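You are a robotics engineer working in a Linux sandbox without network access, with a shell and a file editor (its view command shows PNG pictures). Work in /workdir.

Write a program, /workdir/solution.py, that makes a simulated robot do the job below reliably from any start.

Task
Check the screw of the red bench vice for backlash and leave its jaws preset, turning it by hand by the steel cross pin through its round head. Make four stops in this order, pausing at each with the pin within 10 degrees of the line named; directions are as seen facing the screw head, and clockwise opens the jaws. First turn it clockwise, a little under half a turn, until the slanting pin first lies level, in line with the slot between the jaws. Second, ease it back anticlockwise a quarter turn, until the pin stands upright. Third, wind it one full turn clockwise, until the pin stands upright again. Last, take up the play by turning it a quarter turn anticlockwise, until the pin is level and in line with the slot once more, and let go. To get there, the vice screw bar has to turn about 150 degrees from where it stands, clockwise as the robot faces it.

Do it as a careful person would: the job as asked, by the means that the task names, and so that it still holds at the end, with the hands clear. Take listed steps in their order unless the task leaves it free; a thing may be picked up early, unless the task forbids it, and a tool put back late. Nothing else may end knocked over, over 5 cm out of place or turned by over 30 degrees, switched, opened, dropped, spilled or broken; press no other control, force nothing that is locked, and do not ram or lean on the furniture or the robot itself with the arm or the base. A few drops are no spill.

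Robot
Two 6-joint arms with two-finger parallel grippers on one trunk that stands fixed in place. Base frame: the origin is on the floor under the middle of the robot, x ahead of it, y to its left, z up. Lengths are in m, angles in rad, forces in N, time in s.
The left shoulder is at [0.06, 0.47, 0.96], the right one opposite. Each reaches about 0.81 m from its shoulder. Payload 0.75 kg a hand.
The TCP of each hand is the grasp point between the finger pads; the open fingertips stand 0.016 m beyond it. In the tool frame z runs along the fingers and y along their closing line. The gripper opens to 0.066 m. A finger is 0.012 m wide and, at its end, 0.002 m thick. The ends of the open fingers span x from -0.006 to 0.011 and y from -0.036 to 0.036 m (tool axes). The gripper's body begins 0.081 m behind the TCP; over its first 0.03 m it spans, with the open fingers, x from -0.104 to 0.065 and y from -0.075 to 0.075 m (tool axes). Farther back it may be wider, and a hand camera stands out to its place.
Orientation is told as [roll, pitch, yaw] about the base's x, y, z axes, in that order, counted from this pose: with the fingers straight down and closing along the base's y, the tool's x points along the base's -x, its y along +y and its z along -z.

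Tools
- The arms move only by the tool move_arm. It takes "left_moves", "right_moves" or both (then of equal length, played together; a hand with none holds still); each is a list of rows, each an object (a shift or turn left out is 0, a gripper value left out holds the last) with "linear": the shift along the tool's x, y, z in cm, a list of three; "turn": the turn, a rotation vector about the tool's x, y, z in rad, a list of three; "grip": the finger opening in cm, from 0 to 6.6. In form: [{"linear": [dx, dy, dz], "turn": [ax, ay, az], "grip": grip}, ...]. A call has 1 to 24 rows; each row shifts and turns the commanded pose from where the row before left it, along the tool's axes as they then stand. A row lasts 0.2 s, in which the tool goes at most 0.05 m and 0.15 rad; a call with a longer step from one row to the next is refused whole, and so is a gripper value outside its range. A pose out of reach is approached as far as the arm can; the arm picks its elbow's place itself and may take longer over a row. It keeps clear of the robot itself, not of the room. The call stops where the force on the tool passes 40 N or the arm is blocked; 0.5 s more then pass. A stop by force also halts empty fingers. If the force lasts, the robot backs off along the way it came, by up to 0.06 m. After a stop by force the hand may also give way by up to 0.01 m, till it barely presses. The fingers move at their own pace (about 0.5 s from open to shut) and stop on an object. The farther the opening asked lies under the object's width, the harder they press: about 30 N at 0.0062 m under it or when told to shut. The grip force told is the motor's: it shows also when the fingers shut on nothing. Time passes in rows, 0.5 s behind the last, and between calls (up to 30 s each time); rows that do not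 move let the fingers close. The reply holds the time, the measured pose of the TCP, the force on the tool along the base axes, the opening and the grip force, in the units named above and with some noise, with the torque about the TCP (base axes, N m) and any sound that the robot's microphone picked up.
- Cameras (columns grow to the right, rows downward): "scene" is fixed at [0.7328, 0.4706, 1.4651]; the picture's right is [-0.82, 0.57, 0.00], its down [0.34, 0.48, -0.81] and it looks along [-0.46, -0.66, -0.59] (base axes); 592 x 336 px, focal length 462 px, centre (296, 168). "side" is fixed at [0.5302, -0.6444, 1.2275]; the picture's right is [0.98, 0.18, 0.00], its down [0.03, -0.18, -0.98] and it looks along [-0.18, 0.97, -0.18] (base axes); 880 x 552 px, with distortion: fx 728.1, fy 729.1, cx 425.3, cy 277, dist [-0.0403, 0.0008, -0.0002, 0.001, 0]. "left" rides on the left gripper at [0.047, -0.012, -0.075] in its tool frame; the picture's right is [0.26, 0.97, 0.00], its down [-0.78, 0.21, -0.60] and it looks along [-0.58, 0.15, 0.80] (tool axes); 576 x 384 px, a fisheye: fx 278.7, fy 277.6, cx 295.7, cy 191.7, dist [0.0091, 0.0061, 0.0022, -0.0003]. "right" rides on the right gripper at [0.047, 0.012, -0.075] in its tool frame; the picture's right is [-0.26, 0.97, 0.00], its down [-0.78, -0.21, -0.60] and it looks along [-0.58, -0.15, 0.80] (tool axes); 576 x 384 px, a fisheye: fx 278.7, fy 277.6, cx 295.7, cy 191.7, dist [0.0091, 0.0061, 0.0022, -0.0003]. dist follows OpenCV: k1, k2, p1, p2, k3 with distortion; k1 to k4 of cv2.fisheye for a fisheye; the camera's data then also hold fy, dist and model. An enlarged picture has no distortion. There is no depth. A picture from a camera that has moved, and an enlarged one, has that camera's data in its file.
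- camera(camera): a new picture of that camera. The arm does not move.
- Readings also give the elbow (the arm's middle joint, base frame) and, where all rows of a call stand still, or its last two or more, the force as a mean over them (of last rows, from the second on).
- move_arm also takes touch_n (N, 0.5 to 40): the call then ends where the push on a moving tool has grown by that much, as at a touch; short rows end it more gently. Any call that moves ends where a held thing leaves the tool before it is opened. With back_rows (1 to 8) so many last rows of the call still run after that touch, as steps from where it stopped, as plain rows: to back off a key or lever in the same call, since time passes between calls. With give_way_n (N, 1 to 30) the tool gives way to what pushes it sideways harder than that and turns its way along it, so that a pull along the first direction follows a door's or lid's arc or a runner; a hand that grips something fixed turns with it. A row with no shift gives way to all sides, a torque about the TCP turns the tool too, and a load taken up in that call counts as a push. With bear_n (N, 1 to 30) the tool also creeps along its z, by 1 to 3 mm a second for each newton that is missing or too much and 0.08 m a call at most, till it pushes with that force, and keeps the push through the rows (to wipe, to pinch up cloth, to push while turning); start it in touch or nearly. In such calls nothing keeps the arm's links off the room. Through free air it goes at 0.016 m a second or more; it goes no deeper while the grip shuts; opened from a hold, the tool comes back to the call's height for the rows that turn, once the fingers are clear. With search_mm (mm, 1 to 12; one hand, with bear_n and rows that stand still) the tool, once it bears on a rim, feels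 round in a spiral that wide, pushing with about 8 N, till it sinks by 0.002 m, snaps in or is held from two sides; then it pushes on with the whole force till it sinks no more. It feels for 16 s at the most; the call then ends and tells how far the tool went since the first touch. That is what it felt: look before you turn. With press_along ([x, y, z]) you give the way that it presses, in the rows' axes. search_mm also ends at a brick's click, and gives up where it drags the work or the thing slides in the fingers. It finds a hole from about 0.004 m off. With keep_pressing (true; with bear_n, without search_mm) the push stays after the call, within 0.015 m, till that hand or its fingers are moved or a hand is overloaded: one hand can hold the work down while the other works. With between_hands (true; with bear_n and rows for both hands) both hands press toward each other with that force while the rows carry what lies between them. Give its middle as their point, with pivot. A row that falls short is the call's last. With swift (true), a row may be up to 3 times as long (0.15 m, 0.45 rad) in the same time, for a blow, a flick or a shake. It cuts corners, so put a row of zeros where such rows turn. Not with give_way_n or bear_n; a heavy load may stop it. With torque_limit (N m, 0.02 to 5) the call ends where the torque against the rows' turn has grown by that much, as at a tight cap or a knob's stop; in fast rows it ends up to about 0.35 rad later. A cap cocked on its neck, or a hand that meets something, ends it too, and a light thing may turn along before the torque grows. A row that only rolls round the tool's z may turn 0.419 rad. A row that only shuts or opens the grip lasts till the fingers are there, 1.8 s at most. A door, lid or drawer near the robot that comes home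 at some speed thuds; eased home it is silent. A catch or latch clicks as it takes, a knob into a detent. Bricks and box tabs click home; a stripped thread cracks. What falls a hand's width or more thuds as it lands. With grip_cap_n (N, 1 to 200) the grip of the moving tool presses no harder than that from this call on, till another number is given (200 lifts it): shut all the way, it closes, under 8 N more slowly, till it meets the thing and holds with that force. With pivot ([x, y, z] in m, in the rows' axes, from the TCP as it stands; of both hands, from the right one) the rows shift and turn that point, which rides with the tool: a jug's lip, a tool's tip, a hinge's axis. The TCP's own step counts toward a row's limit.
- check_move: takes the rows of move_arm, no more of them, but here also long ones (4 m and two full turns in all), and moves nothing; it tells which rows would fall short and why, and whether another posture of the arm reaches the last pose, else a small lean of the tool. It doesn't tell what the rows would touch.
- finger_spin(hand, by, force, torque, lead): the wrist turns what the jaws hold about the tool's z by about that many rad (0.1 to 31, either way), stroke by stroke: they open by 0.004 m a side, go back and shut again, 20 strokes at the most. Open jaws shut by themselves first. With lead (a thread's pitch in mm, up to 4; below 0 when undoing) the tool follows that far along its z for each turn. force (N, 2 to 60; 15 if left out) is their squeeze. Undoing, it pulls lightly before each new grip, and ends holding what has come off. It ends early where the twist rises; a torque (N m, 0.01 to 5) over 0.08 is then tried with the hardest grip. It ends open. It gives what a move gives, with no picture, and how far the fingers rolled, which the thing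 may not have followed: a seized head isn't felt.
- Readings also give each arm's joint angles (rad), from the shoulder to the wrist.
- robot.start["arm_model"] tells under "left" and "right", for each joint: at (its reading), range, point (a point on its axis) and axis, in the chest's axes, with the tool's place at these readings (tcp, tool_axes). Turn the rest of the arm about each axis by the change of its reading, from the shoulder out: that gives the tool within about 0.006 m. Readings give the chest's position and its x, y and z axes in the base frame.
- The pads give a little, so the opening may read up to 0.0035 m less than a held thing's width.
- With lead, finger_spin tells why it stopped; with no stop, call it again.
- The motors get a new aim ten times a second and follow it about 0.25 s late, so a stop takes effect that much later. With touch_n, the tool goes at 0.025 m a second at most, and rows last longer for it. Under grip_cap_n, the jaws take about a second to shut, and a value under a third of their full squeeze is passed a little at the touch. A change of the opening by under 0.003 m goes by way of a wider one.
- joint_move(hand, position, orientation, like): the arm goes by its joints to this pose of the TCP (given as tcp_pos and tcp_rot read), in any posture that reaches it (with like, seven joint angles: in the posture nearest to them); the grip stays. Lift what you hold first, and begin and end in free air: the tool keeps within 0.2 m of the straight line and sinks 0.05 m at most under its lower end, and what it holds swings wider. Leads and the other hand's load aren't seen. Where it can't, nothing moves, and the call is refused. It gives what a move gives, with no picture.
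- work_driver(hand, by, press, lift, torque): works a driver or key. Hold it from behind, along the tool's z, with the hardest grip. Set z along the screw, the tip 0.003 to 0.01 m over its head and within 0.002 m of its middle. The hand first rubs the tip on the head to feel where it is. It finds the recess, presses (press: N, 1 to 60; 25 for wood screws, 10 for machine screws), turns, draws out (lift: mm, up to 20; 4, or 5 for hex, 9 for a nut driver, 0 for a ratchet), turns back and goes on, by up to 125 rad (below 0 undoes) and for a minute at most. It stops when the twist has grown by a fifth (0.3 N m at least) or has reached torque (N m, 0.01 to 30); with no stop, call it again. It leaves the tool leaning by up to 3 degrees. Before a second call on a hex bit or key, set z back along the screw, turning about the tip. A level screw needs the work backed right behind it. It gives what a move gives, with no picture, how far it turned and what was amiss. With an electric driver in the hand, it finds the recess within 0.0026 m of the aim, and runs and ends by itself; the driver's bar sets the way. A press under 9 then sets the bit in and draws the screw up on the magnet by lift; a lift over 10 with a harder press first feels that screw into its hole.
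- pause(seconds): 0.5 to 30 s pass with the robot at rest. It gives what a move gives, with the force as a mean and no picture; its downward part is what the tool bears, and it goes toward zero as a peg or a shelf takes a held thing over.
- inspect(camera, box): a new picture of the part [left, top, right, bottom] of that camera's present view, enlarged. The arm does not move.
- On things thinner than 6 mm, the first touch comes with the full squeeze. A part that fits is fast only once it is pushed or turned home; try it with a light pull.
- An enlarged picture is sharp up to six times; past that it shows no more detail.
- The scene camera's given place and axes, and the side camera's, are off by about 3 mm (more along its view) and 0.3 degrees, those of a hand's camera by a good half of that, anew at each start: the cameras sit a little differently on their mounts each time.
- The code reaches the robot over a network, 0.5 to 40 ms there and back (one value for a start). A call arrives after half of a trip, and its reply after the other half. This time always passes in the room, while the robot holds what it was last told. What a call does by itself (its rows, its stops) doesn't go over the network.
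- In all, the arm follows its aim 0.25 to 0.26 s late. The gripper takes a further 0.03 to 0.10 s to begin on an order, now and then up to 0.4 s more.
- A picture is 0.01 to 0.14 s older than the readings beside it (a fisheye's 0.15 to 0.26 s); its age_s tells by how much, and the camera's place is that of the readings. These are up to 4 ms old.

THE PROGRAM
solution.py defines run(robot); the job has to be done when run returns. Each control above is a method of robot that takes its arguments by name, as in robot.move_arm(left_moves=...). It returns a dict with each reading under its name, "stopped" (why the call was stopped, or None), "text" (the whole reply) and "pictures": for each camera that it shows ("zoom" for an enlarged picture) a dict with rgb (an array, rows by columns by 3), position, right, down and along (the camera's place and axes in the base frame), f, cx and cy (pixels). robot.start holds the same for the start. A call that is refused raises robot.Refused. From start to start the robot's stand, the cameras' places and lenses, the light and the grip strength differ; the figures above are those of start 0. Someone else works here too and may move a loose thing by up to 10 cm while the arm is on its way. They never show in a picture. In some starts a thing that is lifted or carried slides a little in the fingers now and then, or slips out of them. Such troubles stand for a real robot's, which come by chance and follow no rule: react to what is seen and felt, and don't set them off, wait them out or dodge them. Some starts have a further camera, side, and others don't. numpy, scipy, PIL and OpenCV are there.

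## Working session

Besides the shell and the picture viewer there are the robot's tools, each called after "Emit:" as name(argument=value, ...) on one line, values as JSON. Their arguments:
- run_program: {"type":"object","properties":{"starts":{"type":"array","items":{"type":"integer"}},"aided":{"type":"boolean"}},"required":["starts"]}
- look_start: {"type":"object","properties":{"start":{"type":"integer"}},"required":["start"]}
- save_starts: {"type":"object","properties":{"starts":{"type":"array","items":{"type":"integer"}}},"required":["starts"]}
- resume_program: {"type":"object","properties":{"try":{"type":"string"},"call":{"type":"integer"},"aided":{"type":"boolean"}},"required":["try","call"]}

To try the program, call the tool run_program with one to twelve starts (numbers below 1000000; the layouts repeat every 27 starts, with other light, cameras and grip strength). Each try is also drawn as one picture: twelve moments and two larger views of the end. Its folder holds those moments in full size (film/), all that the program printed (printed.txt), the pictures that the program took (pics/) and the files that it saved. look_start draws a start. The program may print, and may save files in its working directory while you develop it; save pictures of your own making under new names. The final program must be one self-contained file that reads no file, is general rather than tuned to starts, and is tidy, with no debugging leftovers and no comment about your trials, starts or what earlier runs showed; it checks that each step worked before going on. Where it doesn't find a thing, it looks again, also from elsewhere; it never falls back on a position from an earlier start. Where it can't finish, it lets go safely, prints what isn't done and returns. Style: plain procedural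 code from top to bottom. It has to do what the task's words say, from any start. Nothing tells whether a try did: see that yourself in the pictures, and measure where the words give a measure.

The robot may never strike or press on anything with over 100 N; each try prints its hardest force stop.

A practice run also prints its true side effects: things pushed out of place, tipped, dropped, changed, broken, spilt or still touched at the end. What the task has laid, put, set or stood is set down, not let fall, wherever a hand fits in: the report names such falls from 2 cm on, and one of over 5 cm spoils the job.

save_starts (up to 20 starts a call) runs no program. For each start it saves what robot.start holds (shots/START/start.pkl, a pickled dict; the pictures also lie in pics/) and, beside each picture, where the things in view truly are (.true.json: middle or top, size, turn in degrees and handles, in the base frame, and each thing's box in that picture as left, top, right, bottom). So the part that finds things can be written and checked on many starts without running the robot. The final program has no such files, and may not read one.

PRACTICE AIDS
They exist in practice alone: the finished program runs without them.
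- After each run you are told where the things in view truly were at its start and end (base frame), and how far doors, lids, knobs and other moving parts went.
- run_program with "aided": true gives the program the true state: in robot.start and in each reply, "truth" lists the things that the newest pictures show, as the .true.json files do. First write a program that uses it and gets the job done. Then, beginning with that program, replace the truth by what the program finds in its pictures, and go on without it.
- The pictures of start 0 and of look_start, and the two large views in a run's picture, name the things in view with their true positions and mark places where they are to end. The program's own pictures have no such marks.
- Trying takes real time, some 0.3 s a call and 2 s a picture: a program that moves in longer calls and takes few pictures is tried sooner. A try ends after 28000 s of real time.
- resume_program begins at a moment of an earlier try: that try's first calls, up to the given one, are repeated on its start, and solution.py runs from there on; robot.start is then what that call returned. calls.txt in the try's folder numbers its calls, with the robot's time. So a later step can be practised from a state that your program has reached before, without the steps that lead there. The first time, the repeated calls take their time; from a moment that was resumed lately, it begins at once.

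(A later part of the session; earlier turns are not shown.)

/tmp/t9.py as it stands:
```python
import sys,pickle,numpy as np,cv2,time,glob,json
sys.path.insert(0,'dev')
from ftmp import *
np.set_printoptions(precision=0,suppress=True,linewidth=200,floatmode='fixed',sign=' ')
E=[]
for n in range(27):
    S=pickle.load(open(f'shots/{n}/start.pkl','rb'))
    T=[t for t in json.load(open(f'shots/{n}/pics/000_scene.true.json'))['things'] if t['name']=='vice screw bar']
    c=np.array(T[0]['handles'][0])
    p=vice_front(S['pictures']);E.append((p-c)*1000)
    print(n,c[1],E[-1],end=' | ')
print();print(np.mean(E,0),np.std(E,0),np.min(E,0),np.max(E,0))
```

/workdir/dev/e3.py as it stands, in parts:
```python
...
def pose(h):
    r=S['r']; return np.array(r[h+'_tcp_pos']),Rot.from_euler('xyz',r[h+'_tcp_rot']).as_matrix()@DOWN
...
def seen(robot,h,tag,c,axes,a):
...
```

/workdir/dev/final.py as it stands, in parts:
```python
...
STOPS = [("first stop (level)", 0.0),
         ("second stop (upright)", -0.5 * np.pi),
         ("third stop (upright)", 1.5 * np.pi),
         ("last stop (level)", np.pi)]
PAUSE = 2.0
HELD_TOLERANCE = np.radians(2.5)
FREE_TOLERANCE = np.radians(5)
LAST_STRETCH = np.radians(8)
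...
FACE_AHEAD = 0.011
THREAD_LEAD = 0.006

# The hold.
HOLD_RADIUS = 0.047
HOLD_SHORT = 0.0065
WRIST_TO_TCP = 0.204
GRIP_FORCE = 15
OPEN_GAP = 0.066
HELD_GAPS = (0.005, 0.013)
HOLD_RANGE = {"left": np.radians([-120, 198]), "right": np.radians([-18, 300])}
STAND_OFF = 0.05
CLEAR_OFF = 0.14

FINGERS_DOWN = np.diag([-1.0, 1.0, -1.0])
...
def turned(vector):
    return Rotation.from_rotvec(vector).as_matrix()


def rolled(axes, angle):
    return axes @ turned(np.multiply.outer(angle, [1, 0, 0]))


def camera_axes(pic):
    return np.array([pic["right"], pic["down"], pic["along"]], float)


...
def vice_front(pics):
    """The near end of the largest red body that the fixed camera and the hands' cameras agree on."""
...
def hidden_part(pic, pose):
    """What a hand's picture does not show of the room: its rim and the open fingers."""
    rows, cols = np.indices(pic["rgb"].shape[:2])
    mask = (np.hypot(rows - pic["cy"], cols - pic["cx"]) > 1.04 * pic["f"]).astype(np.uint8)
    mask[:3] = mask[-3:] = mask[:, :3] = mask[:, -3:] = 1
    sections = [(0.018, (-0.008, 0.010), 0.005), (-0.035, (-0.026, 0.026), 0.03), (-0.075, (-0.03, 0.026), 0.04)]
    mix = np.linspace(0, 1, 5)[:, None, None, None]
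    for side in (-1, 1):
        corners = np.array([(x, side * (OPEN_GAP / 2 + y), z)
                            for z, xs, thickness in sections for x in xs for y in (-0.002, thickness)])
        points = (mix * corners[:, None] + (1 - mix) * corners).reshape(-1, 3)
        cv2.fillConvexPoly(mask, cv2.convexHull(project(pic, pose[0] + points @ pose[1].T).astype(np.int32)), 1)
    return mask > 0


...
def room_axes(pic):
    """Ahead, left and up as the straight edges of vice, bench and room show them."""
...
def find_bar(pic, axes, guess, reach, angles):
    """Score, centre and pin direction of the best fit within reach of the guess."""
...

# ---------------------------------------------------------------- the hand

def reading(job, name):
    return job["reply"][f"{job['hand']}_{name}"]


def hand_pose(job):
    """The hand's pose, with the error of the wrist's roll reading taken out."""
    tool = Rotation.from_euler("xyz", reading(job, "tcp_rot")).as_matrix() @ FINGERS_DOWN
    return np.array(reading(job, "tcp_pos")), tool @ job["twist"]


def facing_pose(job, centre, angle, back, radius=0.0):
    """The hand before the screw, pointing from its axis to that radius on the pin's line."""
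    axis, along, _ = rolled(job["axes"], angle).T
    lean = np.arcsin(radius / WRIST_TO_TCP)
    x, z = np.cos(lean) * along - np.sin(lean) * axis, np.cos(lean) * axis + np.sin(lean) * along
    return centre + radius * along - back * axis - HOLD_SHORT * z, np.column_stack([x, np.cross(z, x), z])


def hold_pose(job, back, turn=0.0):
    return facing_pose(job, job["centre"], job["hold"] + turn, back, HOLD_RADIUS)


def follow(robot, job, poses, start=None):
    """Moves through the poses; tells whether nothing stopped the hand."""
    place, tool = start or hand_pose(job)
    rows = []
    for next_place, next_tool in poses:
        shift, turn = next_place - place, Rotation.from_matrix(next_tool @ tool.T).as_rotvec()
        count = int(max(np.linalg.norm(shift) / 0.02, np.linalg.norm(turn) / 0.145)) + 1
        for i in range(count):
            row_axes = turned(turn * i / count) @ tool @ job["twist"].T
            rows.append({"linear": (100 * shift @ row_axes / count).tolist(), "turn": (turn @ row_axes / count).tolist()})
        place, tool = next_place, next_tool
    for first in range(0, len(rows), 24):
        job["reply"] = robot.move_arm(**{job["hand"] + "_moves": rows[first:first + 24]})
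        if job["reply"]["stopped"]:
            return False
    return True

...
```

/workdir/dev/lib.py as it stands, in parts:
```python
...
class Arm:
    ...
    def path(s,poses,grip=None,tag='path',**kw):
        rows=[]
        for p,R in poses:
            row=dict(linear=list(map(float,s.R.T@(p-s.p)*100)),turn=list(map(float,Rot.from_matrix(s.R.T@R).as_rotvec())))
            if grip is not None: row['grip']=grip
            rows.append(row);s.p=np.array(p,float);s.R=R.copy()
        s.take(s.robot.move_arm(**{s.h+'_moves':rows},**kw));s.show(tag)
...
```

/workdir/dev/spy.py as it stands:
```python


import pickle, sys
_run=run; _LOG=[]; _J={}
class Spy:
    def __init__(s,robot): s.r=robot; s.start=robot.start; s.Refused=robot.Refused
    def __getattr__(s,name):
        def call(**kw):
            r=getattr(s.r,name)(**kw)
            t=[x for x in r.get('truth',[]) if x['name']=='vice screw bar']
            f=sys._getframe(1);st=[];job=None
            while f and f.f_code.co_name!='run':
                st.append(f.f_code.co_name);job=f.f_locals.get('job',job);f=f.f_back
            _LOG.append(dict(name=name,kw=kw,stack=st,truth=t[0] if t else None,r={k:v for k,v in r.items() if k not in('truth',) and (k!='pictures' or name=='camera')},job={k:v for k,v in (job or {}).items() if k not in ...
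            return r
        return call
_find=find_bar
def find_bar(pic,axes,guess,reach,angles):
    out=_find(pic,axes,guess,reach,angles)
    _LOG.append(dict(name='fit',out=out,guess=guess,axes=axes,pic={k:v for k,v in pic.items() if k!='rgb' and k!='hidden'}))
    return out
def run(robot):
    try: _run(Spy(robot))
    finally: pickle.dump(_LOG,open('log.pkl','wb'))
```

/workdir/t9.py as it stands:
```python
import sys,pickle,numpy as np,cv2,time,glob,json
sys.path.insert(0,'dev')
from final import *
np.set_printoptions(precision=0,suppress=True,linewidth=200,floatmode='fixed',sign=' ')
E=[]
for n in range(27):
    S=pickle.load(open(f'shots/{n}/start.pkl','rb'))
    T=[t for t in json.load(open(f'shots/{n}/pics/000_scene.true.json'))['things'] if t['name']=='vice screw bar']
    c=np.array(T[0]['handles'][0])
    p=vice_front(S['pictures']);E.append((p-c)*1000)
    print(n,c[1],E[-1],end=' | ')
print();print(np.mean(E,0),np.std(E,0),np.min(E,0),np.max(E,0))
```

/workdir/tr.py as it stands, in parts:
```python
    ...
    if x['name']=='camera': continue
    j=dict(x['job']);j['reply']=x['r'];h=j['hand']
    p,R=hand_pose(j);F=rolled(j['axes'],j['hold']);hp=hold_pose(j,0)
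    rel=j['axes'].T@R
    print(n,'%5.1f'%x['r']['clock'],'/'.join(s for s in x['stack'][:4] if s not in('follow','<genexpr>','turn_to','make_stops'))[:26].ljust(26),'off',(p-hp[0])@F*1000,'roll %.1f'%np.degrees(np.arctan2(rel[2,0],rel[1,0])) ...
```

View /workdir/runs/008_start3/film.png

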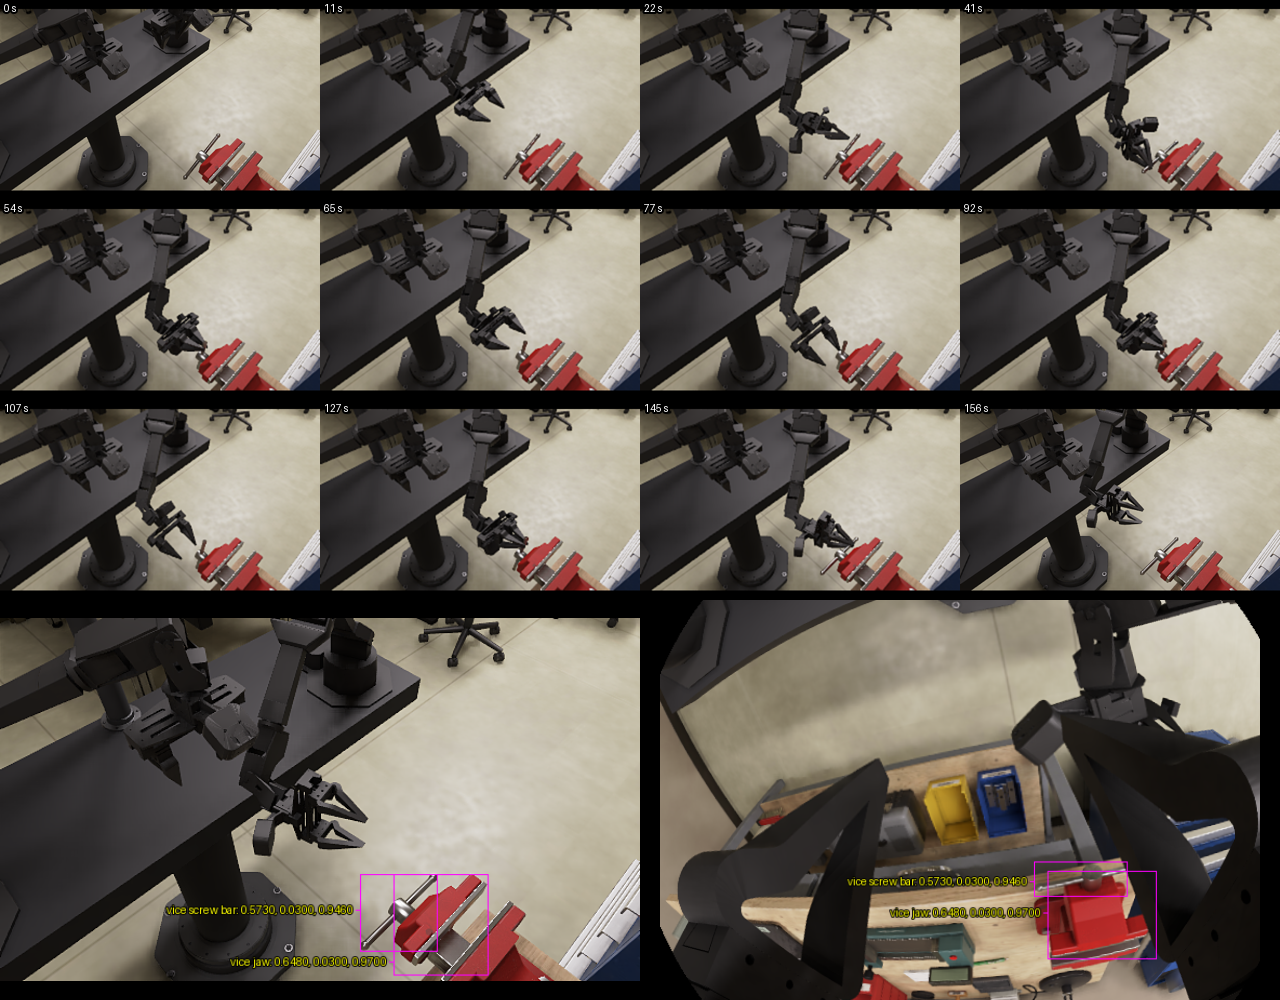

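```bash
cd /workdir; python - <<'E'
s=open('dev/final.py').read()
head=s[:s.index("# ---------------------------------------------------------------- the hand")]
head=head.replace("CLEAR_OFF = 0.14\n","FAR_OFF = 0.15\n").replace("HELD_GAPS = (0.005, 0.013)\n","OPEN_GAPS = (0.06, 0.07)\nHELD_GAPS = (0.005, 0.013)\n").replace("OPEN_GAP = 0.066\n","FULL_GAP = 0.066\n").replace("OPEN_GAP / 2","FULL_GAP / 2")
tail='''# ---------------------------------------------------------------- the hand

def reading(job, name):
    return job["reply"][f"{job['hand']}_{name}"]


def hand_pose(job):
    """The hand's pose, with the error of the wrist's roll reading taken out."""
    tool = Rotation.from_euler("xyz", reading(job, "tcp_rot")).as_matrix() @ FINGERS_DOWN
    return np.array(reading(job, "tcp_pos")), tool @ job["twist"]


def hand_angle(job):
    """The angle of the pin that would lie square between the fingers, within the wrist's range."""
    _, left, up = hand_pose(job)[1][:, 0] @ job["axes"]
    return wrapped(np.arctan2(up, left), HOLD_RANGE[job["hand"]].mean(), 2 * np.pi)


def facing_pose(job, centre, angle, back, radius=HOLD_RADIUS):
    """The wrist on the screw's axis and the fingers that far before the pin's arm at that angle."""
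    axis, along, _ = rolled(job["axes"], angle).T
    lean = np.arcsin(radius / WRIST_TO_TCP)
    x, z = np.cos(lean) * along - np.sin(lean) * axis, np.cos(lean) * axis + np.sin(lean) * along
    return centre + radius * along - back * axis - HOLD_SHORT * z, np.column_stack([x, np.cross(z, x), z])


def pin_pose(job, back):
    return facing_pose(job, job["centre"], wrapped(job["angle"], hand_angle(job), np.pi), back)


def distance_back(job):
    return (job["centre"] - hand_pose(job)[0]) @ job["axes"][:, 0] - HOLD_SHORT


def follow(robot, job, poses, start=None):
    """Moves through the poses; tells whether nothing stopped the hand."""
    place, tool = start or hand_pose(job)
    rows = []
    for next_place, next_tool in poses:
        shift, turn = next_place - place, Rotation.from_matrix(next_tool @ tool.T).as_rotvec()
        count = int(max(np.linalg.norm(shift) / 0.02, np.linalg.norm(turn) / 0.145)) + 1
        for i in range(count):
            row_axes = turned(turn * i / count) @ tool @ job["twist"].T
            rows.append({"linear": (100 * shift @ row_axes / count).tolist(),
                         "turn": (turn @ row_axes / count).tolist()})
        place, tool = next_place, next_tool
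    for first in range(0, len(rows), 24):
        job["reply"] = robot.move_arm(**{job["hand"] + "_moves": rows[first:first + 24]})
        if job["reply"]["stopped"]:
            return False
    return True


def settle(robot, job, pose, tolerance):
    """Repeats the missing part of a move, as the soft joints fall short; tells whether the hand is there."""
    for _ in range(10):
        if not follow(robot, job, [pose]):
            return False
        place, tool = hand_pose(job)
        miss = max(np.linalg.norm(place - pose[0]), 0.08 * Rotation.from_matrix(tool.T @ pose[1]).magnitude())
        if miss < tolerance:
            break
    return miss < 2 * tolerance


def swing(robot, job, centre, angle, back, radius=HOLD_RADIUS):
    """Brings the free hand that far before the screw and rolls it round the axis to that angle."""
    now = hand_angle(job)
    way = [facing_pose(job, centre, now + turn, back, radius) for turn in small_turns(angle - now)]
    return follow(robot, job, way) and settle(robot, job, way[-1], 0.005)


def set_grip(robot, job, gap, expected):
    """Opens or shuts the fingers; tells whether their gap ends in the expected range."""
    for _ in range(3):
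        job["reply"] = robot.move_arm(**{job["hand"] + "_moves": [{"grip": 100 * gap}]}, grip_cap_n=GRIP_FORCE)
        if not job["reply"]["stopped"] and expected[0] < reading(job, "finger_gap") < expected[1]:
            return True
    return False


def hand_picture(robot, job):
    """A picture from the resting hand, with the camera's place corrected like the hand's pose."""
    job["reply"] = robot.pause(seconds=0.5)
    pic = dict(robot.camera(camera=job["hand"])["pictures"][job["hand"]])
    place, tool = hand_pose(job)
    correction = tool @ job["twist"] @ tool.T
    pic["position"] = place + correction @ (pic["position"] - place)
    pic["right"], pic["down"], pic["along"] = camera_axes(pic) @ correction.T
    pic["hidden"] = hidden_part(pic, (place, tool))
    return pic


# ---------------------------------------------------------------- the job

def measure(robot, job, reach, span):
    """Looks for the pin within reach (m) and span (degrees) of where it should be; tells whether it was seen."""
    pic = hand_picture(robot, job)
    if not job["holding"]:
        job["levels"].append(Rotation.from_matrix(room_axes(pic)).as_rotvec())
        job["axes"] = turned(np.median(job["levels"], axis=0))
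    angles = job["angle"] + np.radians(np.arange(-span, span + 1, 3))
    score, centre, along = find_bar(pic, job["axes"], job["centre"], reach, angles)
    if score < (HELD_SCORE if job["holding"] else FREE_SCORE):
        return False
    _, left, up = along @ job["axes"]
    job["angle"] = wrapped(np.arctan2(up, left), job["angle"], np.pi)
    if not job["holding"]:
        job["centre"] = centre
    return True


def find_vice(robot, job):
    """Finds the vice from afar, with new pictures from other places while it is not seen."""
    job["centre"] = vice_front(job["reply"]["pictures"])
    for shift in ([0, 0, -4], [-4, 0, 0]):
        if job["centre"] is None:
            robot.move_arm(left_moves=[{"linear": shift}], right_moves=[{"linear": shift}])
            job["reply"] = robot.pause(seconds=0.5)
            job["centre"] = vice_front({name: robot.camera(camera=name)["pictures"][name]
                                        for name in ("scene", "left", "right")})
    return job["centre"] is not None


def face_vice(robot, job):
    """Moves the farther hand aside, turns the nearer one to the vice and finds the error of its roll reading."""
    near, far, aside = ("left", "right", -0.12) if job["centre"][1] > 0 else ("right", "left", 0.12)
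    job["hand"] = far
    place, tool = hand_pose(job)
    if not follow(robot, job, [(place + [0, aside, 0.03], tool)]):
        return False
    job["hand"] = near
    if not (follow(robot, job, [facing_pose(job, job["centre"] + [0, 0, 0.03], -np.pi / 2, FAR_OFF, 0)])
            and swing(robot, job, job["centre"], np.pi / 2, FAR_OFF, 0)):
        return False
    error = Rotation.from_matrix(room_axes(hand_picture(robot, job))).as_rotvec()
    job["twist"] = turned([0, 0, -error @ hand_pose(job)[1][:, 2]])
    return True


def find_pin(robot, job):
    """Looks for the pin from well before the vice, and from other places while it is not seen."""
    for shift in ([0, 0, 0], [0, 0, -0.04], [0, 0.05, 0], [0, -0.05, 0], [0, 0, 0.04], [-0.03, 0, 0]):
        swing(robot, job, job["centre"] + shift, np.pi / 2, FAR_OFF, 0)
        if measure(robot, job, 0.11, 90):
            return True
    return False


def take_hold(robot, job, hold):
    """Lines the open fingers up with the pin's arm at that angle, looks twice on the way in and pinches it."""
    job["holding"] = (
        swing(robot, job, job["centre"], hold, STAND_OFF)
        and measure(robot, job, 0.03, 90)
        and abs(wrapped(job["angle"], hold, np.pi) - hold) < 0.2
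        and all(follow(robot, job, [pin_pose(job, back)]) for back in (0.04, 0.032, 0.025, 0.019))
        and settle(robot, job, pin_pose(job, 0.013), 0.003)
        and measure(robot, job, 0.012, 12)
        and all(follow(robot, job, [pin_pose(job, back)]) for back in (0.008, 0.004))
        and settle(robot, job, pin_pose(job, 0), 0.0025)
        and set_grip(robot, job, 0, HELD_GAPS))
    return job["holding"]


def let_go(robot, job):
    """Opens the fingers and draws them off the pin in short steps, which keep the arm from sagging onto it."""
    opened = set_grip(robot, job, FULL_GAP, OPEN_GAPS)
    job["holding"] = False
    angle = hand_angle(job)
    for back in (0.003, 0.006, 0.009, 0.012, 0.016, 0.022, 0.03, 0.04):
        if back > distance_back(job):
            follow(robot, job, [facing_pose(job, job["centre"], angle, back)])
    settle(robot, job, facing_pose(job, job["centre"], angle, STAND_OFF), 0.005)
    return opened and distance_back(job) > STAND_OFF - 0.01


def crank(robot, job, stroke):
    """Turns the held pin, following the thread; tells whether it is still held and seen."""
    advance = -job["axes"][:, 0] * THREAD_LEAD / (2 * np.pi)
    before = hand_angle(job)
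    way = [facing_pose(job, job["centre"] + advance * turn, before + turn, 0) for turn in small_turns(stroke)]
    moved = follow(robot, job, way, start=facing_pose(job, job["centre"], before, 0))
    done = hand_angle(job) - before
    job["centre"] = job["centre"] + advance * done
    job["angle"] += done
    return moved and HELD_GAPS[0] < reading(job, "finger_gap") < HELD_GAPS[1] and measure(robot, job, 0.01, 15)


def plan_stroke(job, goal):
    """The wrist angle to hold the pin at and the stroke from there; a long turn ends with a short, measured one."""
    rest = goal - job["angle"]
    if abs(rest) > 2 * LAST_STRETCH:
        rest -= np.sign(rest) * LAST_STRETCH
    low, high = HOLD_RANGE[job["hand"]]
    holds = wrapped(job["angle"], hand_angle(job), np.pi) + np.pi * np.array([0, -1, 1])
    holds = holds[(holds > low - 0.1) & (holds < high + 0.1)]
    strokes = np.clip(holds + np.clip(rest, -np.pi, np.pi), low, high) - holds
    best = np.argmax(np.round(strokes * np.sign(rest), 3))
    return holds[best], strokes[best]


def look_again(robot, job):
    """Lets go and finds the pin anew, from nearby or else from afar."""
    return let_go(robot, job) and (measure(robot, job, 0.03, 90) or find_pin(robot, job))


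def turn_to(robot, job, goal):
    """Turns the pin till it is seen at the goal, changing the hold where the wrist runs out of room."""
    for _ in range(16):
        if abs(goal - job["angle"]) < HELD_TOLERANCE:
            return True
        hold, stroke = plan_stroke(job, goal)
        if not job["holding"]:
            worked = take_hold(robot, job, hold)
        elif abs(hold - hand_angle(job)) > np.pi / 2:
            worked = let_go(robot, job)
        else:
            worked = crank(robot, job, stroke)
        if not worked and not look_again(robot, job):
            return False
    return False


def make_stops(robot, job):
    """Does the job up to letting go, striking each finished step off the list."""
    if not (find_vice(robot, job) and face_vice(robot, job) and find_pin(robot, job)):
        return
    level = np.pi * np.ceil(job["angle"] / np.pi)
    for name, turn in STOPS:
        goal = level + turn
        if not turn_to(robot, job, goal):
            return
        job["reply"] = robot.pause(seconds=PAUSE)
        job["to do"].remove(name)
        print(f"{name}: {np.degrees(job['angle'] - goal):+.1f} degrees off the line")
    for _ in range(3):
        if not look_again(robot, job):
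            return
        if abs(goal - job["angle"]) < FREE_TOLERANCE:
            job["to do"].clear()
            print(f"let go: {np.degrees(job['angle'] - goal):+.1f} degrees off the line")
            return
        if not turn_to(robot, job, goal):
            return


def withdraw(robot, job):
    """Leaves the hand open and well clear of the vice."""
    if distance_back(job) < STAND_OFF - 0.01:
        let_go(robot, job)
    place, tool = hand_pose(job)
    short = FAR_OFF - distance_back(job)
    if short > 0:
        settle(robot, job, (place - short * job["axes"][:, 0], tool), 0.01)


def run(robot):
    job = {"reply": robot.start, "hand": None, "twist": np.eye(3), "axes": np.eye(3), "levels": [],
           "centre": None, "angle": np.pi / 2, "holding": False,
           "to do": [name for name, _ in STOPS] + ["leaving the pin level"]}
    try:
        make_stops(robot, job)
    except robot.Refused as refusal:
        print("A call was refused:", refusal)
    if job["hand"]:
        withdraw(robot, job)
    print("Not done: " + ", ".join(job["to do"]) if job["to do"] else "Done.")
'''
head=head.replace('''def camera_axes(pic):''','''def wrapped(angle, near, period):
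    """The angle, shifted by whole periods to lie closest to near."""
    return near + (angle - near + period / 2) % period - period / 2


def small_turns(turn):
    return np.linspace(0, turn, int(abs(turn) / 0.14) + 2)[1:]


def camera_axes(pic):''')
head=head.replace('''THREAD_LEAD = 0.006
''','''THREAD_LEAD = 0.006

# The least fit of its outline that counts as seen, with open and with shut fingers.
FREE_SCORE = 0.22
HELD_SCORE = 0.15
''')
open('dev/final.py','w').write(head+tail)
t=open('tr.py').read()
t=t.replace("""p,R=hand_pose(j);F=rolled(j['axes'],j['hold']);hp=hold_pose(j,0)""","""
    if h is None: continue
    p,R=hand_pose(j);F=rolled(j['axes'],hand_angle(j));hp=facing_pose(j,j['centre'],hand_angle(j),0)""").replace("h=j['hand']\n    \n","h=j['hand']\n")
open('tr.py','w').write(t)
E
cat > sm.py <<'E'
import sys,pickle,numpy as np
sys.path.insert(0,'dev')
from final import *
np.set_printoptions(precision=1,suppress=True,linewidth=220,floatmode='fixed',sign=' ')
for run in sys.argv[1:]:
    L=pickle.load(open(run+'/log.pkl','rb'))
    C=[x for x in L if x['name'] not in('fit','camera')];h=C[-1]['job']['hand']
    F=lambda x:np.linalg.norm(x['r'][h+'_wrist_force'])
    stops=[x['truth']['now'] for x in C if x['name']=='pause' and x['kw']['seconds']>1 and x['truth']]
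    fits=[(x['out'][0],L[i-1]['job']['holding']) for i,x in enumerate(L) if x['name']=='fit']
    lat=0;jig=0;prev=None;off=0
    for x in C:
        j=dict(x['job']);j['reply']=x['r']
        if 'let_go' in x['stack'] and distance_back(j)<0.016:
            a=hand_angle(j);lat=max(lat,np.linalg.norm(((hand_pose(j)[0]-facing_pose(j,j['centre'],a,0)[0])@j['axes'])[1:]))
        if 'crank' in x['stack']:
            a=hand_angle(j);off=max(off,np.linalg.norm(((hand_pose(j)[0]-facing_pose(j,j['centre'],a,0)[0])@j['axes'])[1:]))
        if x['truth']:
            if prev is not None and 'crank' not in x['stack']: jig=max(jig,abs(x['truth']['now']-prev))
            prev=x['truth']['now']
    print(run[5:].ljust(16),h[0],np.array(stops)-[1620,1530,1890,1800] if len(stops)==4 else stops,'end',prev,'jig %.1f'%jig,'Ffree %.0f Fcrank %.0f'%(max(F(x) for x in C if 'crank' not in x['stack']),max([F(x) for x in C if 'crank' in x['stack']]+[0])),
      'sc %.2f %.2f'%(min(s for s,hh in fits if not hh),min([s for s,hh in fits if hh]+[9])),'sag %.0f push %.0f'%(lat*1000,off*1000),'tw %.1f'%np.degrees(Rotation.from_matrix(j['twist']).as_rotvec()[2]),'ax',np.degrees(Rotation.from_matrix(j['axes']).as_rotvec()),'grips',sum(x['name']=='move_arm' and x['stack'][:2]==['set_grip','take_hold'] for x in C),'stop',sum(bool(x['r']['stopped']) for x in C),'t %.0f'%C[-1]['r']['clock'])
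E
cat dev/final.py dev/spy.py > solution.py; python -c "import solution"; sed -n 15,22p tr.py
```

```text
    if h is None: continue
    p,R=hand_pose(j);F=rolled(j['axes'],hand_angle(j));hp=facing_pose(j,j['centre'],hand_angle(j),0)
    rel=j['axes'].T@R
    print(n,'%5.1f'%x['r']['clock'],'/'.join(s for s in x['stack'][:4] if s not in('follow','<genexpr>','turn_to','make_stops'))[:26].ljust(26),'off',(p-hp[0])@F*1000,'roll %.1f'%np.degrees(np.arctan2(rel[2,0],rel[1,0])),'F %.0f'%np.linalg.norm(x['r'][h+'_wrist_force']),'gap %.1f/%.0f'%(x['r'][h+'_finger_gap']*1000,x['r'][h+'_finger_force']),x['truth']['now'] if x['truth'] else '',(x['r']['stopped'] or '')[:90])
```

Emit:
run_program(starts=[101,102,103,104,105,106,107,108], aided=true)

```text
start 101: the program ran to its end; ended at 127 s after 96 calls; force stops 0; side effects: none; picture: runs/009_start101/film.png
truly, at the start (base frame, m): vice screw bar middle [0.578, -0.07, 0.946], turned to 1470.0 degrees (shut 0.0, open 200.0); vice jaw middle [0.653, -0.07, 0.97], slid to 0.0245 (shut 0.0, open 0.08)
truly, at the end (base frame, m): vice screw bar middle [0.573, -0.07, 0.946], turned to 1800.6 degrees (shut 0.0, open 200.0); vice jaw middle [0.648, -0.07, 0.97], slid to 0.03 (shut 0.0, open 0.08); gauge power button middle [0.743, -0.315, 0.964], slid to -0.0 (shut 0.0, open 0.002)
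truly, parts that move: vice screw bar turns from 0 (shut) to 200 (open) degrees: 1470 at the start, 1470 to 1888.5 on the way, 1800.6 at the end; vice jaw slides from 0 (shut) to 80 (open) mm: 24.5 at the start, 24.5 to 31.5 on the way, 30 at the end; gauge power button slides from 0 (shut) to 2 (open) mm: -0 at the start, -0 to -0 on the way, -0 at the end; left bench drawer slides from 0 (shut) to 415 (open) mm: 0 at the start, 0 to 0 on the way, 0 at the end
first stop (level): -0.0 degrees off the line
second stop (upright): +0.2 degrees off the line
third stop (upright): -1.4 degrees off the line
last stop (level): +0.6 degrees off the line
let go: +0.5 degrees off the line
Done.

start 102: the program ran to its end; ended at 126 s after 94 calls; force stops 0; side effects: none; picture: runs/009_start102/film.png
truly, at the start (base frame, m): vice screw bar middle [0.578, -0.02, 0.946], turned to 1470.0 degrees (shut 0.0, open 200.0); vice jaw middle [0.653, -0.02, 0.97], slid to 0.0245 (shut 0.0, open 0.08)
truly, at the end (base frame, m): vice screw bar middle [0.573, -0.02, 0.946], turned to 1799.5 degrees (shut 0.0, open 200.0); vice jaw middle [0.648, -0.02, 0.97], slid to 0.03 (shut 0.0, open 0.08); gauge power button middle [0.743, -0.265, 0.964], slid to -0.0 (shut 0.0, open 0.002)
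truly, parts that move: vice screw bar turns from 0 (shut) to 200 (open) degrees: 1470 at the start, 1470 to 1890 on the way, 1799.5 at the end; vice jaw slides from 0 (shut) to 80 (open) mm: 24.5 at the start, 24.5 to 31.5 on the way, 30 at the end; gauge power button slides from 0 (shut) to 2 (open) mm: -0 at the start, -0 to -0 on the way, -0 at the end; left bench drawer slides from 0 (shut) to 415 (open) mm: 0 at the start, 0 to 0 on the way, 0 at the end
first stop (level): +1.2 degrees off the line
second stop (upright): +0.6 degrees off the line
third stop (upright): -1.0 degrees off the line
last stop (level): -0.2 degrees off the line
let go: -0.4 degrees off the line
Done.

start 103: the program ran to its end; ended at 126 s after 94 calls; force stops 0; side effects: none; picture: runs/009_start103/film.png
truly, at the start (base frame, m): vice screw bar middle [0.578, -0.07, 0.946], turned to 1470.0 degrees (shut 0.0, open 200.0); vice jaw middle [0.653, -0.07, 0.97], slid to 0.0245 (shut 0.0, open 0.08)
truly, at the end (base frame, m): vice screw bar middle [0.573, -0.07, 0.946], turned to 1799.3 degrees (shut 0.0, open 200.0); vice jaw middle [0.648, -0.07, 0.97], slid to 0.03 (shut 0.0, open 0.08); gauge power button middle [0.743, -0.315, 0.964], slid to -0.0 (shut 0.0, open 0.002)
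truly, parts that move: vice screw bar turns from 0 (shut) to 200 (open) degrees: 1470 at the start, 1467.9 to 1890.2 on the way, 1799.3 at the end; vice jaw slides from 0 (shut) to 80 (open) mm: 24.5 at the start, 24.5 to 31.5 on the way, 30 at the end; gauge power button slides from 0 (shut) to 2 (open) mm: -0 at the start, -0 to -0 on the way, -0 at the end; left bench drawer slides from 0 (shut) to 415 (open) mm: 0 at the start, 0 to 0 on the way, 0 at the end
first stop (level): -0.3 degrees off the line
second stop (upright): -0.4 degrees off the line
third stop (upright): +0.1 degrees off the line
last stop (level): -0.1 degrees off the line
let go: -0.3 degrees off the line
Done.

start 104: the program ran to its end; ended at 128 s after 96 calls; force stops 0; side effects: none; picture: runs/009_start104/film.png
truly, at the start (base frame, m): vice screw bar middle [0.578, -0.02, 0.946], turned to 1470.0 degrees (shut 0.0, open 200.0); vice jaw middle [0.653, -0.02, 0.97], slid to 0.0245 (shut 0.0, open 0.08)
truly, at the end (base frame, m): vice screw bar middle [0.573, -0.02, 0.946], turned to 1800.2 degrees (shut 0.0, open 200.0); vice jaw middle [0.648, -0.02, 0.97], slid to 0.03 (shut 0.0, open 0.08); gauge power button middle [0.743, -0.265, 0.964], slid to -0.0 (shut 0.0, open 0.002)
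truly, parts that move: vice screw bar turns from 0 (shut) to 200 (open) degrees: 1470 at the start, 1469.6 to 1890 on the way, 1800.2 at the end; vice jaw slides from 0 (shut) to 80 (open) mm: 24.5 at the start, 24.5 to 31.5 on the way, 30 at the end; gauge power button slides from 0 (shut) to 2 (open) mm: -0 at the start, -0 to -0 on the way, -0 at the end; left bench drawer slides from 0 (shut) to 415 (open) mm: 0 at the start, 0 to 0 on the way, 0 at the end
first stop (level): -0.4 degrees off the line
second stop (upright): -0.2 degrees off the line
third stop (upright): -0.2 degrees off the line
last stop (level): +0.3 degrees off the line
let go: -0.1 degrees off the line
Done.

start 105: the program ran to its end; ended at 126 s after 96 calls; force stops 0; side effects: none; picture: runs/009_start105/film.png
truly, at the start (base frame, m): vice screw bar middle [0.578, -0.07, 0.946], turned to 1470.0 degrees (shut 0.0, open 200.0); vice jaw middle [0.653, -0.07, 0.97], slid to 0.0245 (shut 0.0, open 0.08)
truly, at the end (base frame, m): vice screw bar middle [0.573, -0.07, 0.946], turned to 1800.2 degrees (shut 0.0, open 200.0); vice jaw middle [0.648, -0.07, 0.97], slid to 0.03 (shut 0.0, open 0.08); gauge power button middle [0.743, -0.315, 0.964], slid to -0.0 (shut 0.0, open 0.002)
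truly, parts that move: vice screw bar turns from 0 (shut) to 200 (open) degrees: 1470 at the start, 1467.7 to 1889.8 on the way, 1800.2 at the end; vice jaw slides from 0 (shut) to 80 (open) mm: 24.5 at the start, 24.5 to 31.5 on the way, 30 at the end; gauge power button slides from 0 (shut) to 2 (open) mm: -0 at the start, -0 to -0 on the way, -0 at the end; left bench drawer slides from 0 (shut) to 415 (open) mm: 0 at the start, 0 to 0 on the way, 0 at the end
first stop (level): +0.0 degrees off the line
second stop (upright): -0.2 degrees off the line
third stop (upright): -0.6 degrees off the line
last stop (level): +0.3 degrees off the line
let go: +0.2 degrees off the line
Done.

start 106: the program ran to its end; ended at 129 s after 95 calls; force stops 0; side effects: none; picture: runs/009_start106/film.png
truly, at the start (base frame, m): vice screw bar middle [0.578, -0.07, 0.946], turned to 1470.0 degrees (shut 0.0, open 200.0); vice jaw middle [0.653, -0.07, 0.97], slid to 0.0245 (shut 0.0, open 0.08)
truly, at the end (base frame, m): vice screw bar middle [0.573, -0.07, 0.946], turned to 1801.5 degrees (shut 0.0, open 200.0); vice jaw middle [0.648, -0.07, 0.97], slid to 0.03 (shut 0.0, open 0.08); gauge power button middle [0.743, -0.315, 0.964], slid to -0.0 (shut 0.0, open 0.002)
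truly, parts that move: vice screw bar turns from 0 (shut) to 200 (open) degrees: 1470 at the start, 1469.8 to 1891.5 on the way, 1801.5 at the end; vice jaw slides from 0 (shut) to 80 (open) mm: 24.5 at the start, 24.5 to 31.5 on the way, 30 at the end; gauge power button slides from 0 (shut) to 2 (open) mm: -0 at the start, -0 to -0 on the way, -0 at the end; left bench drawer slides from 0 (shut) to 415 (open) mm: 0 at the start, 0 to 0 on the way, 0 at the end
first stop (level): +0.2 degrees off the line
second stop (upright): +0.1 degrees off the line
third stop (upright): -0.2 degrees off the line
last stop (level): +0.4 degrees off the line
let go: +0.7 degrees off the line
Done.

start 107: the program ran to its end; ended at 128 s after 95 calls; force stops 0; side effects: none; picture: runs/009_start107/film.png
truly, at the start (base frame, m): vice screw bar middle [0.578, -0.07, 0.946], turned to 1470.0 degrees (shut 0.0, open 200.0); vice jaw middle [0.653, -0.07, 0.97], slid to 0.0245 (shut 0.0, open 0.08)
truly, at the end (base frame, m): vice screw bar middle [0.573, -0.07, 0.946], turned to 1800.6 degrees (shut 0.0, open 200.0); vice jaw middle [0.648, -0.07, 0.97], slid to 0.03 (shut 0.0, open 0.08); gauge power button middle [0.743, -0.315, 0.964], slid to -0.0 (shut 0.0, open 0.002)
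truly, parts that move: vice screw bar turns from 0 (shut) to 200 (open) degrees: 1470 at the start, 1468.6 to 1890.3 on the way, 1800.6 at the end; vice jaw slides from 0 (shut) to 80 (open) mm: 24.5 at the start, 24.5 to 31.5 on the way, 30 at the end; gauge power button slides from 0 (shut) to 2 (open) mm: -0 at the start, -0 to -0 on the way, -0 at the end; left bench drawer slides from 0 (shut) to 415 (open) mm: 0 at the start, 0 to 0 on the way, 0 at the end
first stop (level): +0.0 degrees off the line
second stop (upright): -1.7 degrees off the line
third stop (upright): -0.2 degrees off the line
last stop (level): +0.2 degrees off the line
let go: +0.1 degrees off the line
Done.

start 108: the program ran to its end; ended at 156 s after 120 calls; force stops 0; side effects: none; picture: runs/009_start108/film.png
truly, at the start (base frame, m): vice screw bar middle [0.578, 0.03, 0.946], turned to 1470.0 degrees (shut 0.0, open 200.0); vice jaw middle [0.653, 0.03, 0.97], slid to 0.0245 (shut 0.0, open 0.08)
truly, at the end (base frame, m): vice screw bar middle [0.573, 0.03, 0.946], turned to 1798.9 degrees (shut 0.0, open 200.0); vice jaw middle [0.648, 0.03, 0.97], slid to 0.03 (shut 0.0, open 0.08); gauge power button middle [0.743, -0.215, 0.964], slid to -0.0 (shut 0.0, open 0.002)
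truly, parts that move: vice screw bar turns from 0 (shut) to 200 (open) degrees: 1470 at the start, 1469.9 to 1890.4 on the way, 1798.9 at the end; vice jaw slides from 0 (shut) to 80 (open) mm: 24.5 at the start, 24.5 to 31.5 on the way, 30 at the end; gauge power button slides from 0 (shut) to 2 (open) mm: -0 at the start, -0 to -0 on the way, -0 at the end; left bench drawer slides from 0 (shut) to 415 (open) mm: 0 at the start, 0 to 0 on the way, 0 at the end
first stop (level): -0.0 degrees off the line
second stop (upright): -0.5 degrees off the line
third stop (upright): +0.1 degrees off the line
last stop (level): -1.2 degrees off the line
let go: -1.0 degrees off the line
Done.
```

```bash
cd /workdir; python sm.py runs/009_*
cat > dev/far.py <<'E'

_front=vice_front
def vice_front(pics):
    p=_front(pics)
    p[1]=-0.004 if p[1]>0.0 else 0.004
    return p
E
cat dev/final.py dev/spy.py dev/far.py > solution.py; python t9.py | head -1
```

```text
009_start101     r [ 0.4  0.0 -1.5  0.6] end 1800.6 jig 0.8 Ffree 24 Fcrank 20 sc 0.37 0.29 sag 12 push 4 tw -0.8 ax [-0.0  0.4 -0.5] grips 2 stop 0 t 127
009_start102     r [ 1.0  0.6  0.0 -0.4] end 1799.5 jig 2.4 Ffree 26 Fcrank 17 sc 0.37 0.21 sag 16 push 5 tw 2.8 ax [-0.2 -0.9  1.6] grips 2 stop 0 t 126
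009_start103     r [-0.4 -0.6  0.2 -0.7] end 1799.3 jig 2.1 Ffree 24 Fcrank 14 sc 0.38 0.16 sag 13 push 5 tw 1.3 ax [-0.7  0.2  2.4] grips 2 stop 0 t 126
009_start104     r [-0.1 -0.2  0.0  0.2] end 1800.2 jig 0.7 Ffree 27 Fcrank 20 sc 0.38 0.23 sag 15 push 3 tw -0.7 ax [-0.4 -1.4  1.2] grips 2 stop 0 t 128
009_start105     r [ 0.3 -0.4 -0.2  0.2] end 1800.2 jig 2.3 Ffree 22 Fcrank 20 sc 0.37 0.19 sag 12 push 4 tw -2.2 ax [-0.0 -1.2  0.8] grips 2 stop 0 t 126
009_start106     r [ 1.5  0.3  1.5  1.5] end 1801.5 jig 0.4 Ffree 22 Fcrank 13 sc 0.37 0.21 sag 14 push 7 tw 3.5 ax [-0.0 -3.6  0.6] grips 2 stop 0 t 129
009_start107     r [ 0.7 -1.9  0.3  0.6] end 1800.6 jig 1.4 Ffree 24 Fcrank 20 sc 0.38 0.23 sag 14 push 4 tw -1.0 ax [ 0.2 -0.6 -1.5] grips 2 stop 0 t 128
009_start108     l [ 0.3 -0.4  0.4 -1.1] end 1798.9 jig 1.1 Ffree 27 Fcrank 13 sc 0.41 0.28 sag 14 push 5 tw 3.2 ax [-0.4  2.1  0.7] grips 3 stop 0 t 156
0 0.03 [  4. -17.   3.] | 1 -0.02 [-11.  -1.  41.] | 2 -0.07 [ 19. -18. -22.] | 3 0.03 [  4.  22.  27.] | 4 -0.02 [-11. -21.  24.] | 5 -0.07 [-11.  34.   7.] | 6 0.03 [ 19. -11. -18.] | 7 -0.02 [ 4. -2. 18.] | 8 -0.07 [  4.   8. -25.] | 9 0.03 [-11. -11.  29.] | 10 -0.02 [-11. -28.  28.] | 11 -0.07 [  4. -14.  -4.] | 12 0.03 [-11.   7.  35.] | 13 -0.02 [-11.  24.  26.] | 14 -0.07 [  4. -10.   0.] | 15 0.03 [-11. -16.  44.] | 16 -0.02 [-11.  17.  29.] | 17 -0.07 [ 4.  2.  1.] | 18 0.03 [ 19.  13.   4.] | 19 -0.02 [19. -5.  4.] | 20 -0.07 [-11.  15. -15.] | 21 -0.02 [ 4. -6. 13.] | 22 -0.07 [-11.  -7.  36.] | 23 -0.02 [-11.   6.  27.] | 24 -0.07 [-11.   5.  20.] | 25 -0.07 [-11.  18.  33.] | 26 -0.07 [ 19.  -4. -40.] | 
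```

Emit:
run_program(starts=[3,12,9,4,10,1], aided=true)

```text
start 3: the program ran to its end; ended at 130 s after 94 calls; force stops 0; side effects: none; picture: runs/010_start3/film.png
truly, at the start (base frame, m): vice screw bar middle [0.578, 0.03, 0.946], turned to 1470.0 degrees (shut 0.0, open 200.0); vice jaw middle [0.653, 0.03, 0.97], slid to 0.0245 (shut 0.0, open 0.08)
truly, at the end (base frame, m): vice screw bar middle [0.573, 0.03, 0.946], turned to 1799.7 degrees (shut 0.0, open 200.0); vice jaw middle [0.648, 0.03, 0.97], slid to 0.03 (shut 0.0, open 0.08); gauge power button middle [0.743, -0.215, 0.964], slid to -0.0 (shut 0.0, open 0.002)
truly, parts that move: vice screw bar turns from 0 (shut) to 200 (open) degrees: 1470 at the start, 1470 to 1889.7 on the way, 1799.7 at the end; vice jaw slides from 0 (shut) to 80 (open) mm: 24.5 at the start, 24.5 to 31.5 on the way, 30 at the end; gauge power button slides from 0 (shut) to 2 (open) mm: -0 at the start, -0 to -0 on the way, -0 at the end; left bench drawer slides from 0 (shut) to 415 (open) mm: 0 at the start, 0 to 0 on the way, 0 at the end
first stop (level): +0.7 degrees off the line
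second stop (upright): +0.2 degrees off the line
third stop (upright): -0.3 degrees off the line
last stop (level): -0.4 degrees off the line
let go: -0.3 degrees off the line
Done.

start 12: the program ran to its end; ended at 163 s after 127 calls; force stops 1, the hardest at 40 N; side effects: none; picture: runs/010_start12/film.png
truly, at the start (base frame, m): vice screw bar middle [0.578, 0.03, 0.946], turned to 1470.0 degrees (shut 0.0, open 200.0); vice jaw middle [0.653, 0.03, 0.97], slid to 0.0245 (shut 0.0, open 0.08)
truly, at the end (base frame, m): vice screw bar middle [0.573, 0.03, 0.946], turned to 1800.2 degrees (shut 0.0, open 200.0); vice jaw middle [0.648, 0.03, 0.97], slid to 0.03 (shut 0.0, open 0.08); gauge power button middle [0.743, -0.215, 0.964], slid to -0.0 (shut 0.0, open 0.002)
truly, parts that move: vice screw bar turns from 0 (shut) to 200 (open) degrees: 1470 at the start, 1469.9 to 1890.7 on the way, 1800.2 at the end; vice jaw slides from 0 (shut) to 80 (open) mm: 24.5 at the start, 24.5 to 31.5 on the way, 30 at the end; gauge power button slides from 0 (shut) to 2 (open) mm: -0 at the start, -0 to -0 on the way, -0 at the end; left bench drawer slides from 0 (shut) to 415 (open) mm: 0 at the start, 0 to 0 on the way, 0 at the end
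first stop (level): +2.1 degrees off the line
second stop (upright): -0.5 degrees off the line
third stop (upright): -0.2 degrees off the line
last stop (level): -0.6 degrees off the line
let go: -0.1 degrees off the line
Done.

start 9: the program ran to its end; ended at 164 s after 129 calls; force stops 1, the hardest at 40 N; side effects: none; picture: runs/010_start9/film.png
truly, at the start (base frame, m): vice screw bar middle [0.578, 0.03, 0.946], turned to 1470.0 degrees (shut 0.0, open 200.0); vice jaw middle [0.653, 0.03, 0.97], slid to 0.0245 (shut 0.0, open 0.08)
truly, at the end (base frame, m): vice screw bar middle [0.573, 0.03, 0.946], turned to 1799.7 degrees (shut 0.0, open 200.0); vice jaw middle [0.648, 0.03, 0.97], slid to 0.03 (shut 0.0, open 0.08); gauge power button middle [0.743, -0.215, 0.964], slid to -0.0 (shut 0.0, open 0.002)
truly, parts that move: vice screw bar turns from 0 (shut) to 200 (open) degrees: 1470 at the start, 1469.4 to 1889.3 on the way, 1799.7 at the end; vice jaw slides from 0 (shut) to 80 (open) mm: 24.5 at the start, 24.5 to 31.5 on the way, 30 at the end; gauge power button slides from 0 (shut) to 2 (open) mm: -0 at the start, -0 to -0 on the way, -0 at the end; left bench drawer slides from 0 (shut) to 415 (open) mm: 0 at the start, 0 to 0 on the way, 0 at the end
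first stop (level): -0.4 degrees off the line
second stop (upright): -0.4 degrees off the line
third stop (upright): -0.9 degrees off the line
last stop (level): -0.3 degrees off the line
let go: -0.4 degrees off the line
Done.

start 4: the program ran to its end; ended at 160 s after 121 calls; force stops 0; side effects: none; picture: runs/010_start4/film.png
truly, at the start (base frame, m): vice screw bar middle [0.578, -0.02, 0.946], turned to 1470.0 degrees (shut 0.0, open 200.0); vice jaw middle [0.653, -0.02, 0.97], slid to 0.0245 (shut 0.0, open 0.08)
truly, at the end (base frame, m): vice screw bar middle [0.573, -0.02, 0.946], turned to 1799.8 degrees (shut 0.0, open 200.0); vice jaw middle [0.648, -0.02, 0.97], slid to 0.03 (shut 0.0, open 0.08); gauge power button middle [0.743, -0.265, 0.964], slid to -0.0 (shut 0.0, open 0.002)
truly, parts that move: vice screw bar turns from 0 (shut) to 200 (open) degrees: 1470 at the start, 1470 to 1889.6 on the way, 1799.8 at the end; vice jaw slides from 0 (shut) to 80 (open) mm: 24.5 at the start, 24.5 to 31.5 on the way, 30 at the end; gauge power button slides from 0 (shut) to 2 (open) mm: -0 at the start, -0 to -0 on the way, -0 at the end; left bench drawer slides from 0 (shut) to 415 (open) mm: 0 at the start, 0 to 0 on the way, 0 at the end
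first stop (level): -0.4 degrees off the line
second stop (upright): +0.2 degrees off the line
third stop (upright): -0.5 degrees off the line
last stop (level): +0.1 degrees off the line
let go: -0.2 degrees off the line
Done.

start 10: the program ran to its end; ended at 160 s after 120 calls; force stops 0; side effects: none; picture: runs/010_start10/film.png
truly, at the start (base frame, m): vice screw bar middle [0.578, -0.02, 0.946], turned to 1470.0 degrees (shut 0.0, open 200.0); vice jaw middle [0.653, -0.02, 0.97], slid to 0.0245 (shut 0.0, open 0.08)
truly, at the end (base frame, m): vice screw bar middle [0.573, -0.02, 0.946], turned to 1799.5 degrees (shut 0.0, open 200.0); vice jaw middle [0.648, -0.02, 0.97], slid to 0.03 (shut 0.0, open 0.08); gauge power button middle [0.743, -0.265, 0.964], slid to -0.0 (shut 0.0, open 0.002)
truly, parts that move: vice screw bar turns from 0 (shut) to 200 (open) degrees: 1470 at the start, 1469.1 to 1890.3 on the way, 1799.5 at the end; vice jaw slides from 0 (shut) to 80 (open) mm: 24.5 at the start, 24.5 to 31.5 on the way, 30 at the end; gauge power button slides from 0 (shut) to 2 (open) mm: -0 at the start, -0 to -0 on the way, -0 at the end; left bench drawer slides from 0 (shut) to 415 (open) mm: 0 at the start, 0 to 0 on the way, 0 at the end
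first stop (level): +0.1 degrees off the line
second stop (upright): -0.3 degrees off the line
third stop (upright): +0.6 degrees off the line
last stop (level): -0.6 degrees off the line
let go: -0.2 degrees off the line
Done.

start 1: the program ran to its end; ended at 159 s after 126 calls; force stops 0; side effects: none; picture: runs/010_start1/film.png
truly, at the start (base frame, m): vice screw bar middle [0.578, -0.02, 0.946], turned to 1470.0 degrees (shut 0.0, open 200.0); vice jaw middle [0.653, -0.02, 0.97], slid to 0.0245 (shut 0.0, open 0.08)
truly, at the end (base frame, m): vice screw bar middle [0.573, -0.02, 0.946], turned to 1799.4 degrees (shut 0.0, open 200.0); vice jaw middle [0.648, -0.02, 0.97], slid to 0.03 (shut 0.0, open 0.08); gauge power button middle [0.743, -0.265, 0.964], slid to -0.0 (shut 0.0, open 0.002)
truly, parts that move: vice screw bar turns from 0 (shut) to 200 (open) degrees: 1470 at the start, 1468.2 to 1891 on the way, 1799.4 at the end; vice jaw slides from 0 (shut) to 80 (open) mm: 24.5 at the start, 24.5 to 31.5 on the way, 30 at the end; gauge power button slides from 0 (shut) to 2 (open) mm: -0 at the start, -0 to -0 on the way, -0 at the end; left bench drawer slides from 0 (shut) to 415 (open) mm: 0 at the start, 0 to 0 on the way, 0 at the end
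first stop (level): +0.4 degrees off the line
second stop (upright): -0.9 degrees off the line
third stop (upright): +1.1 degrees off the line
last stop (level): +0.1 degrees off the line
let go: -0.3 degrees off the line
Done.
```

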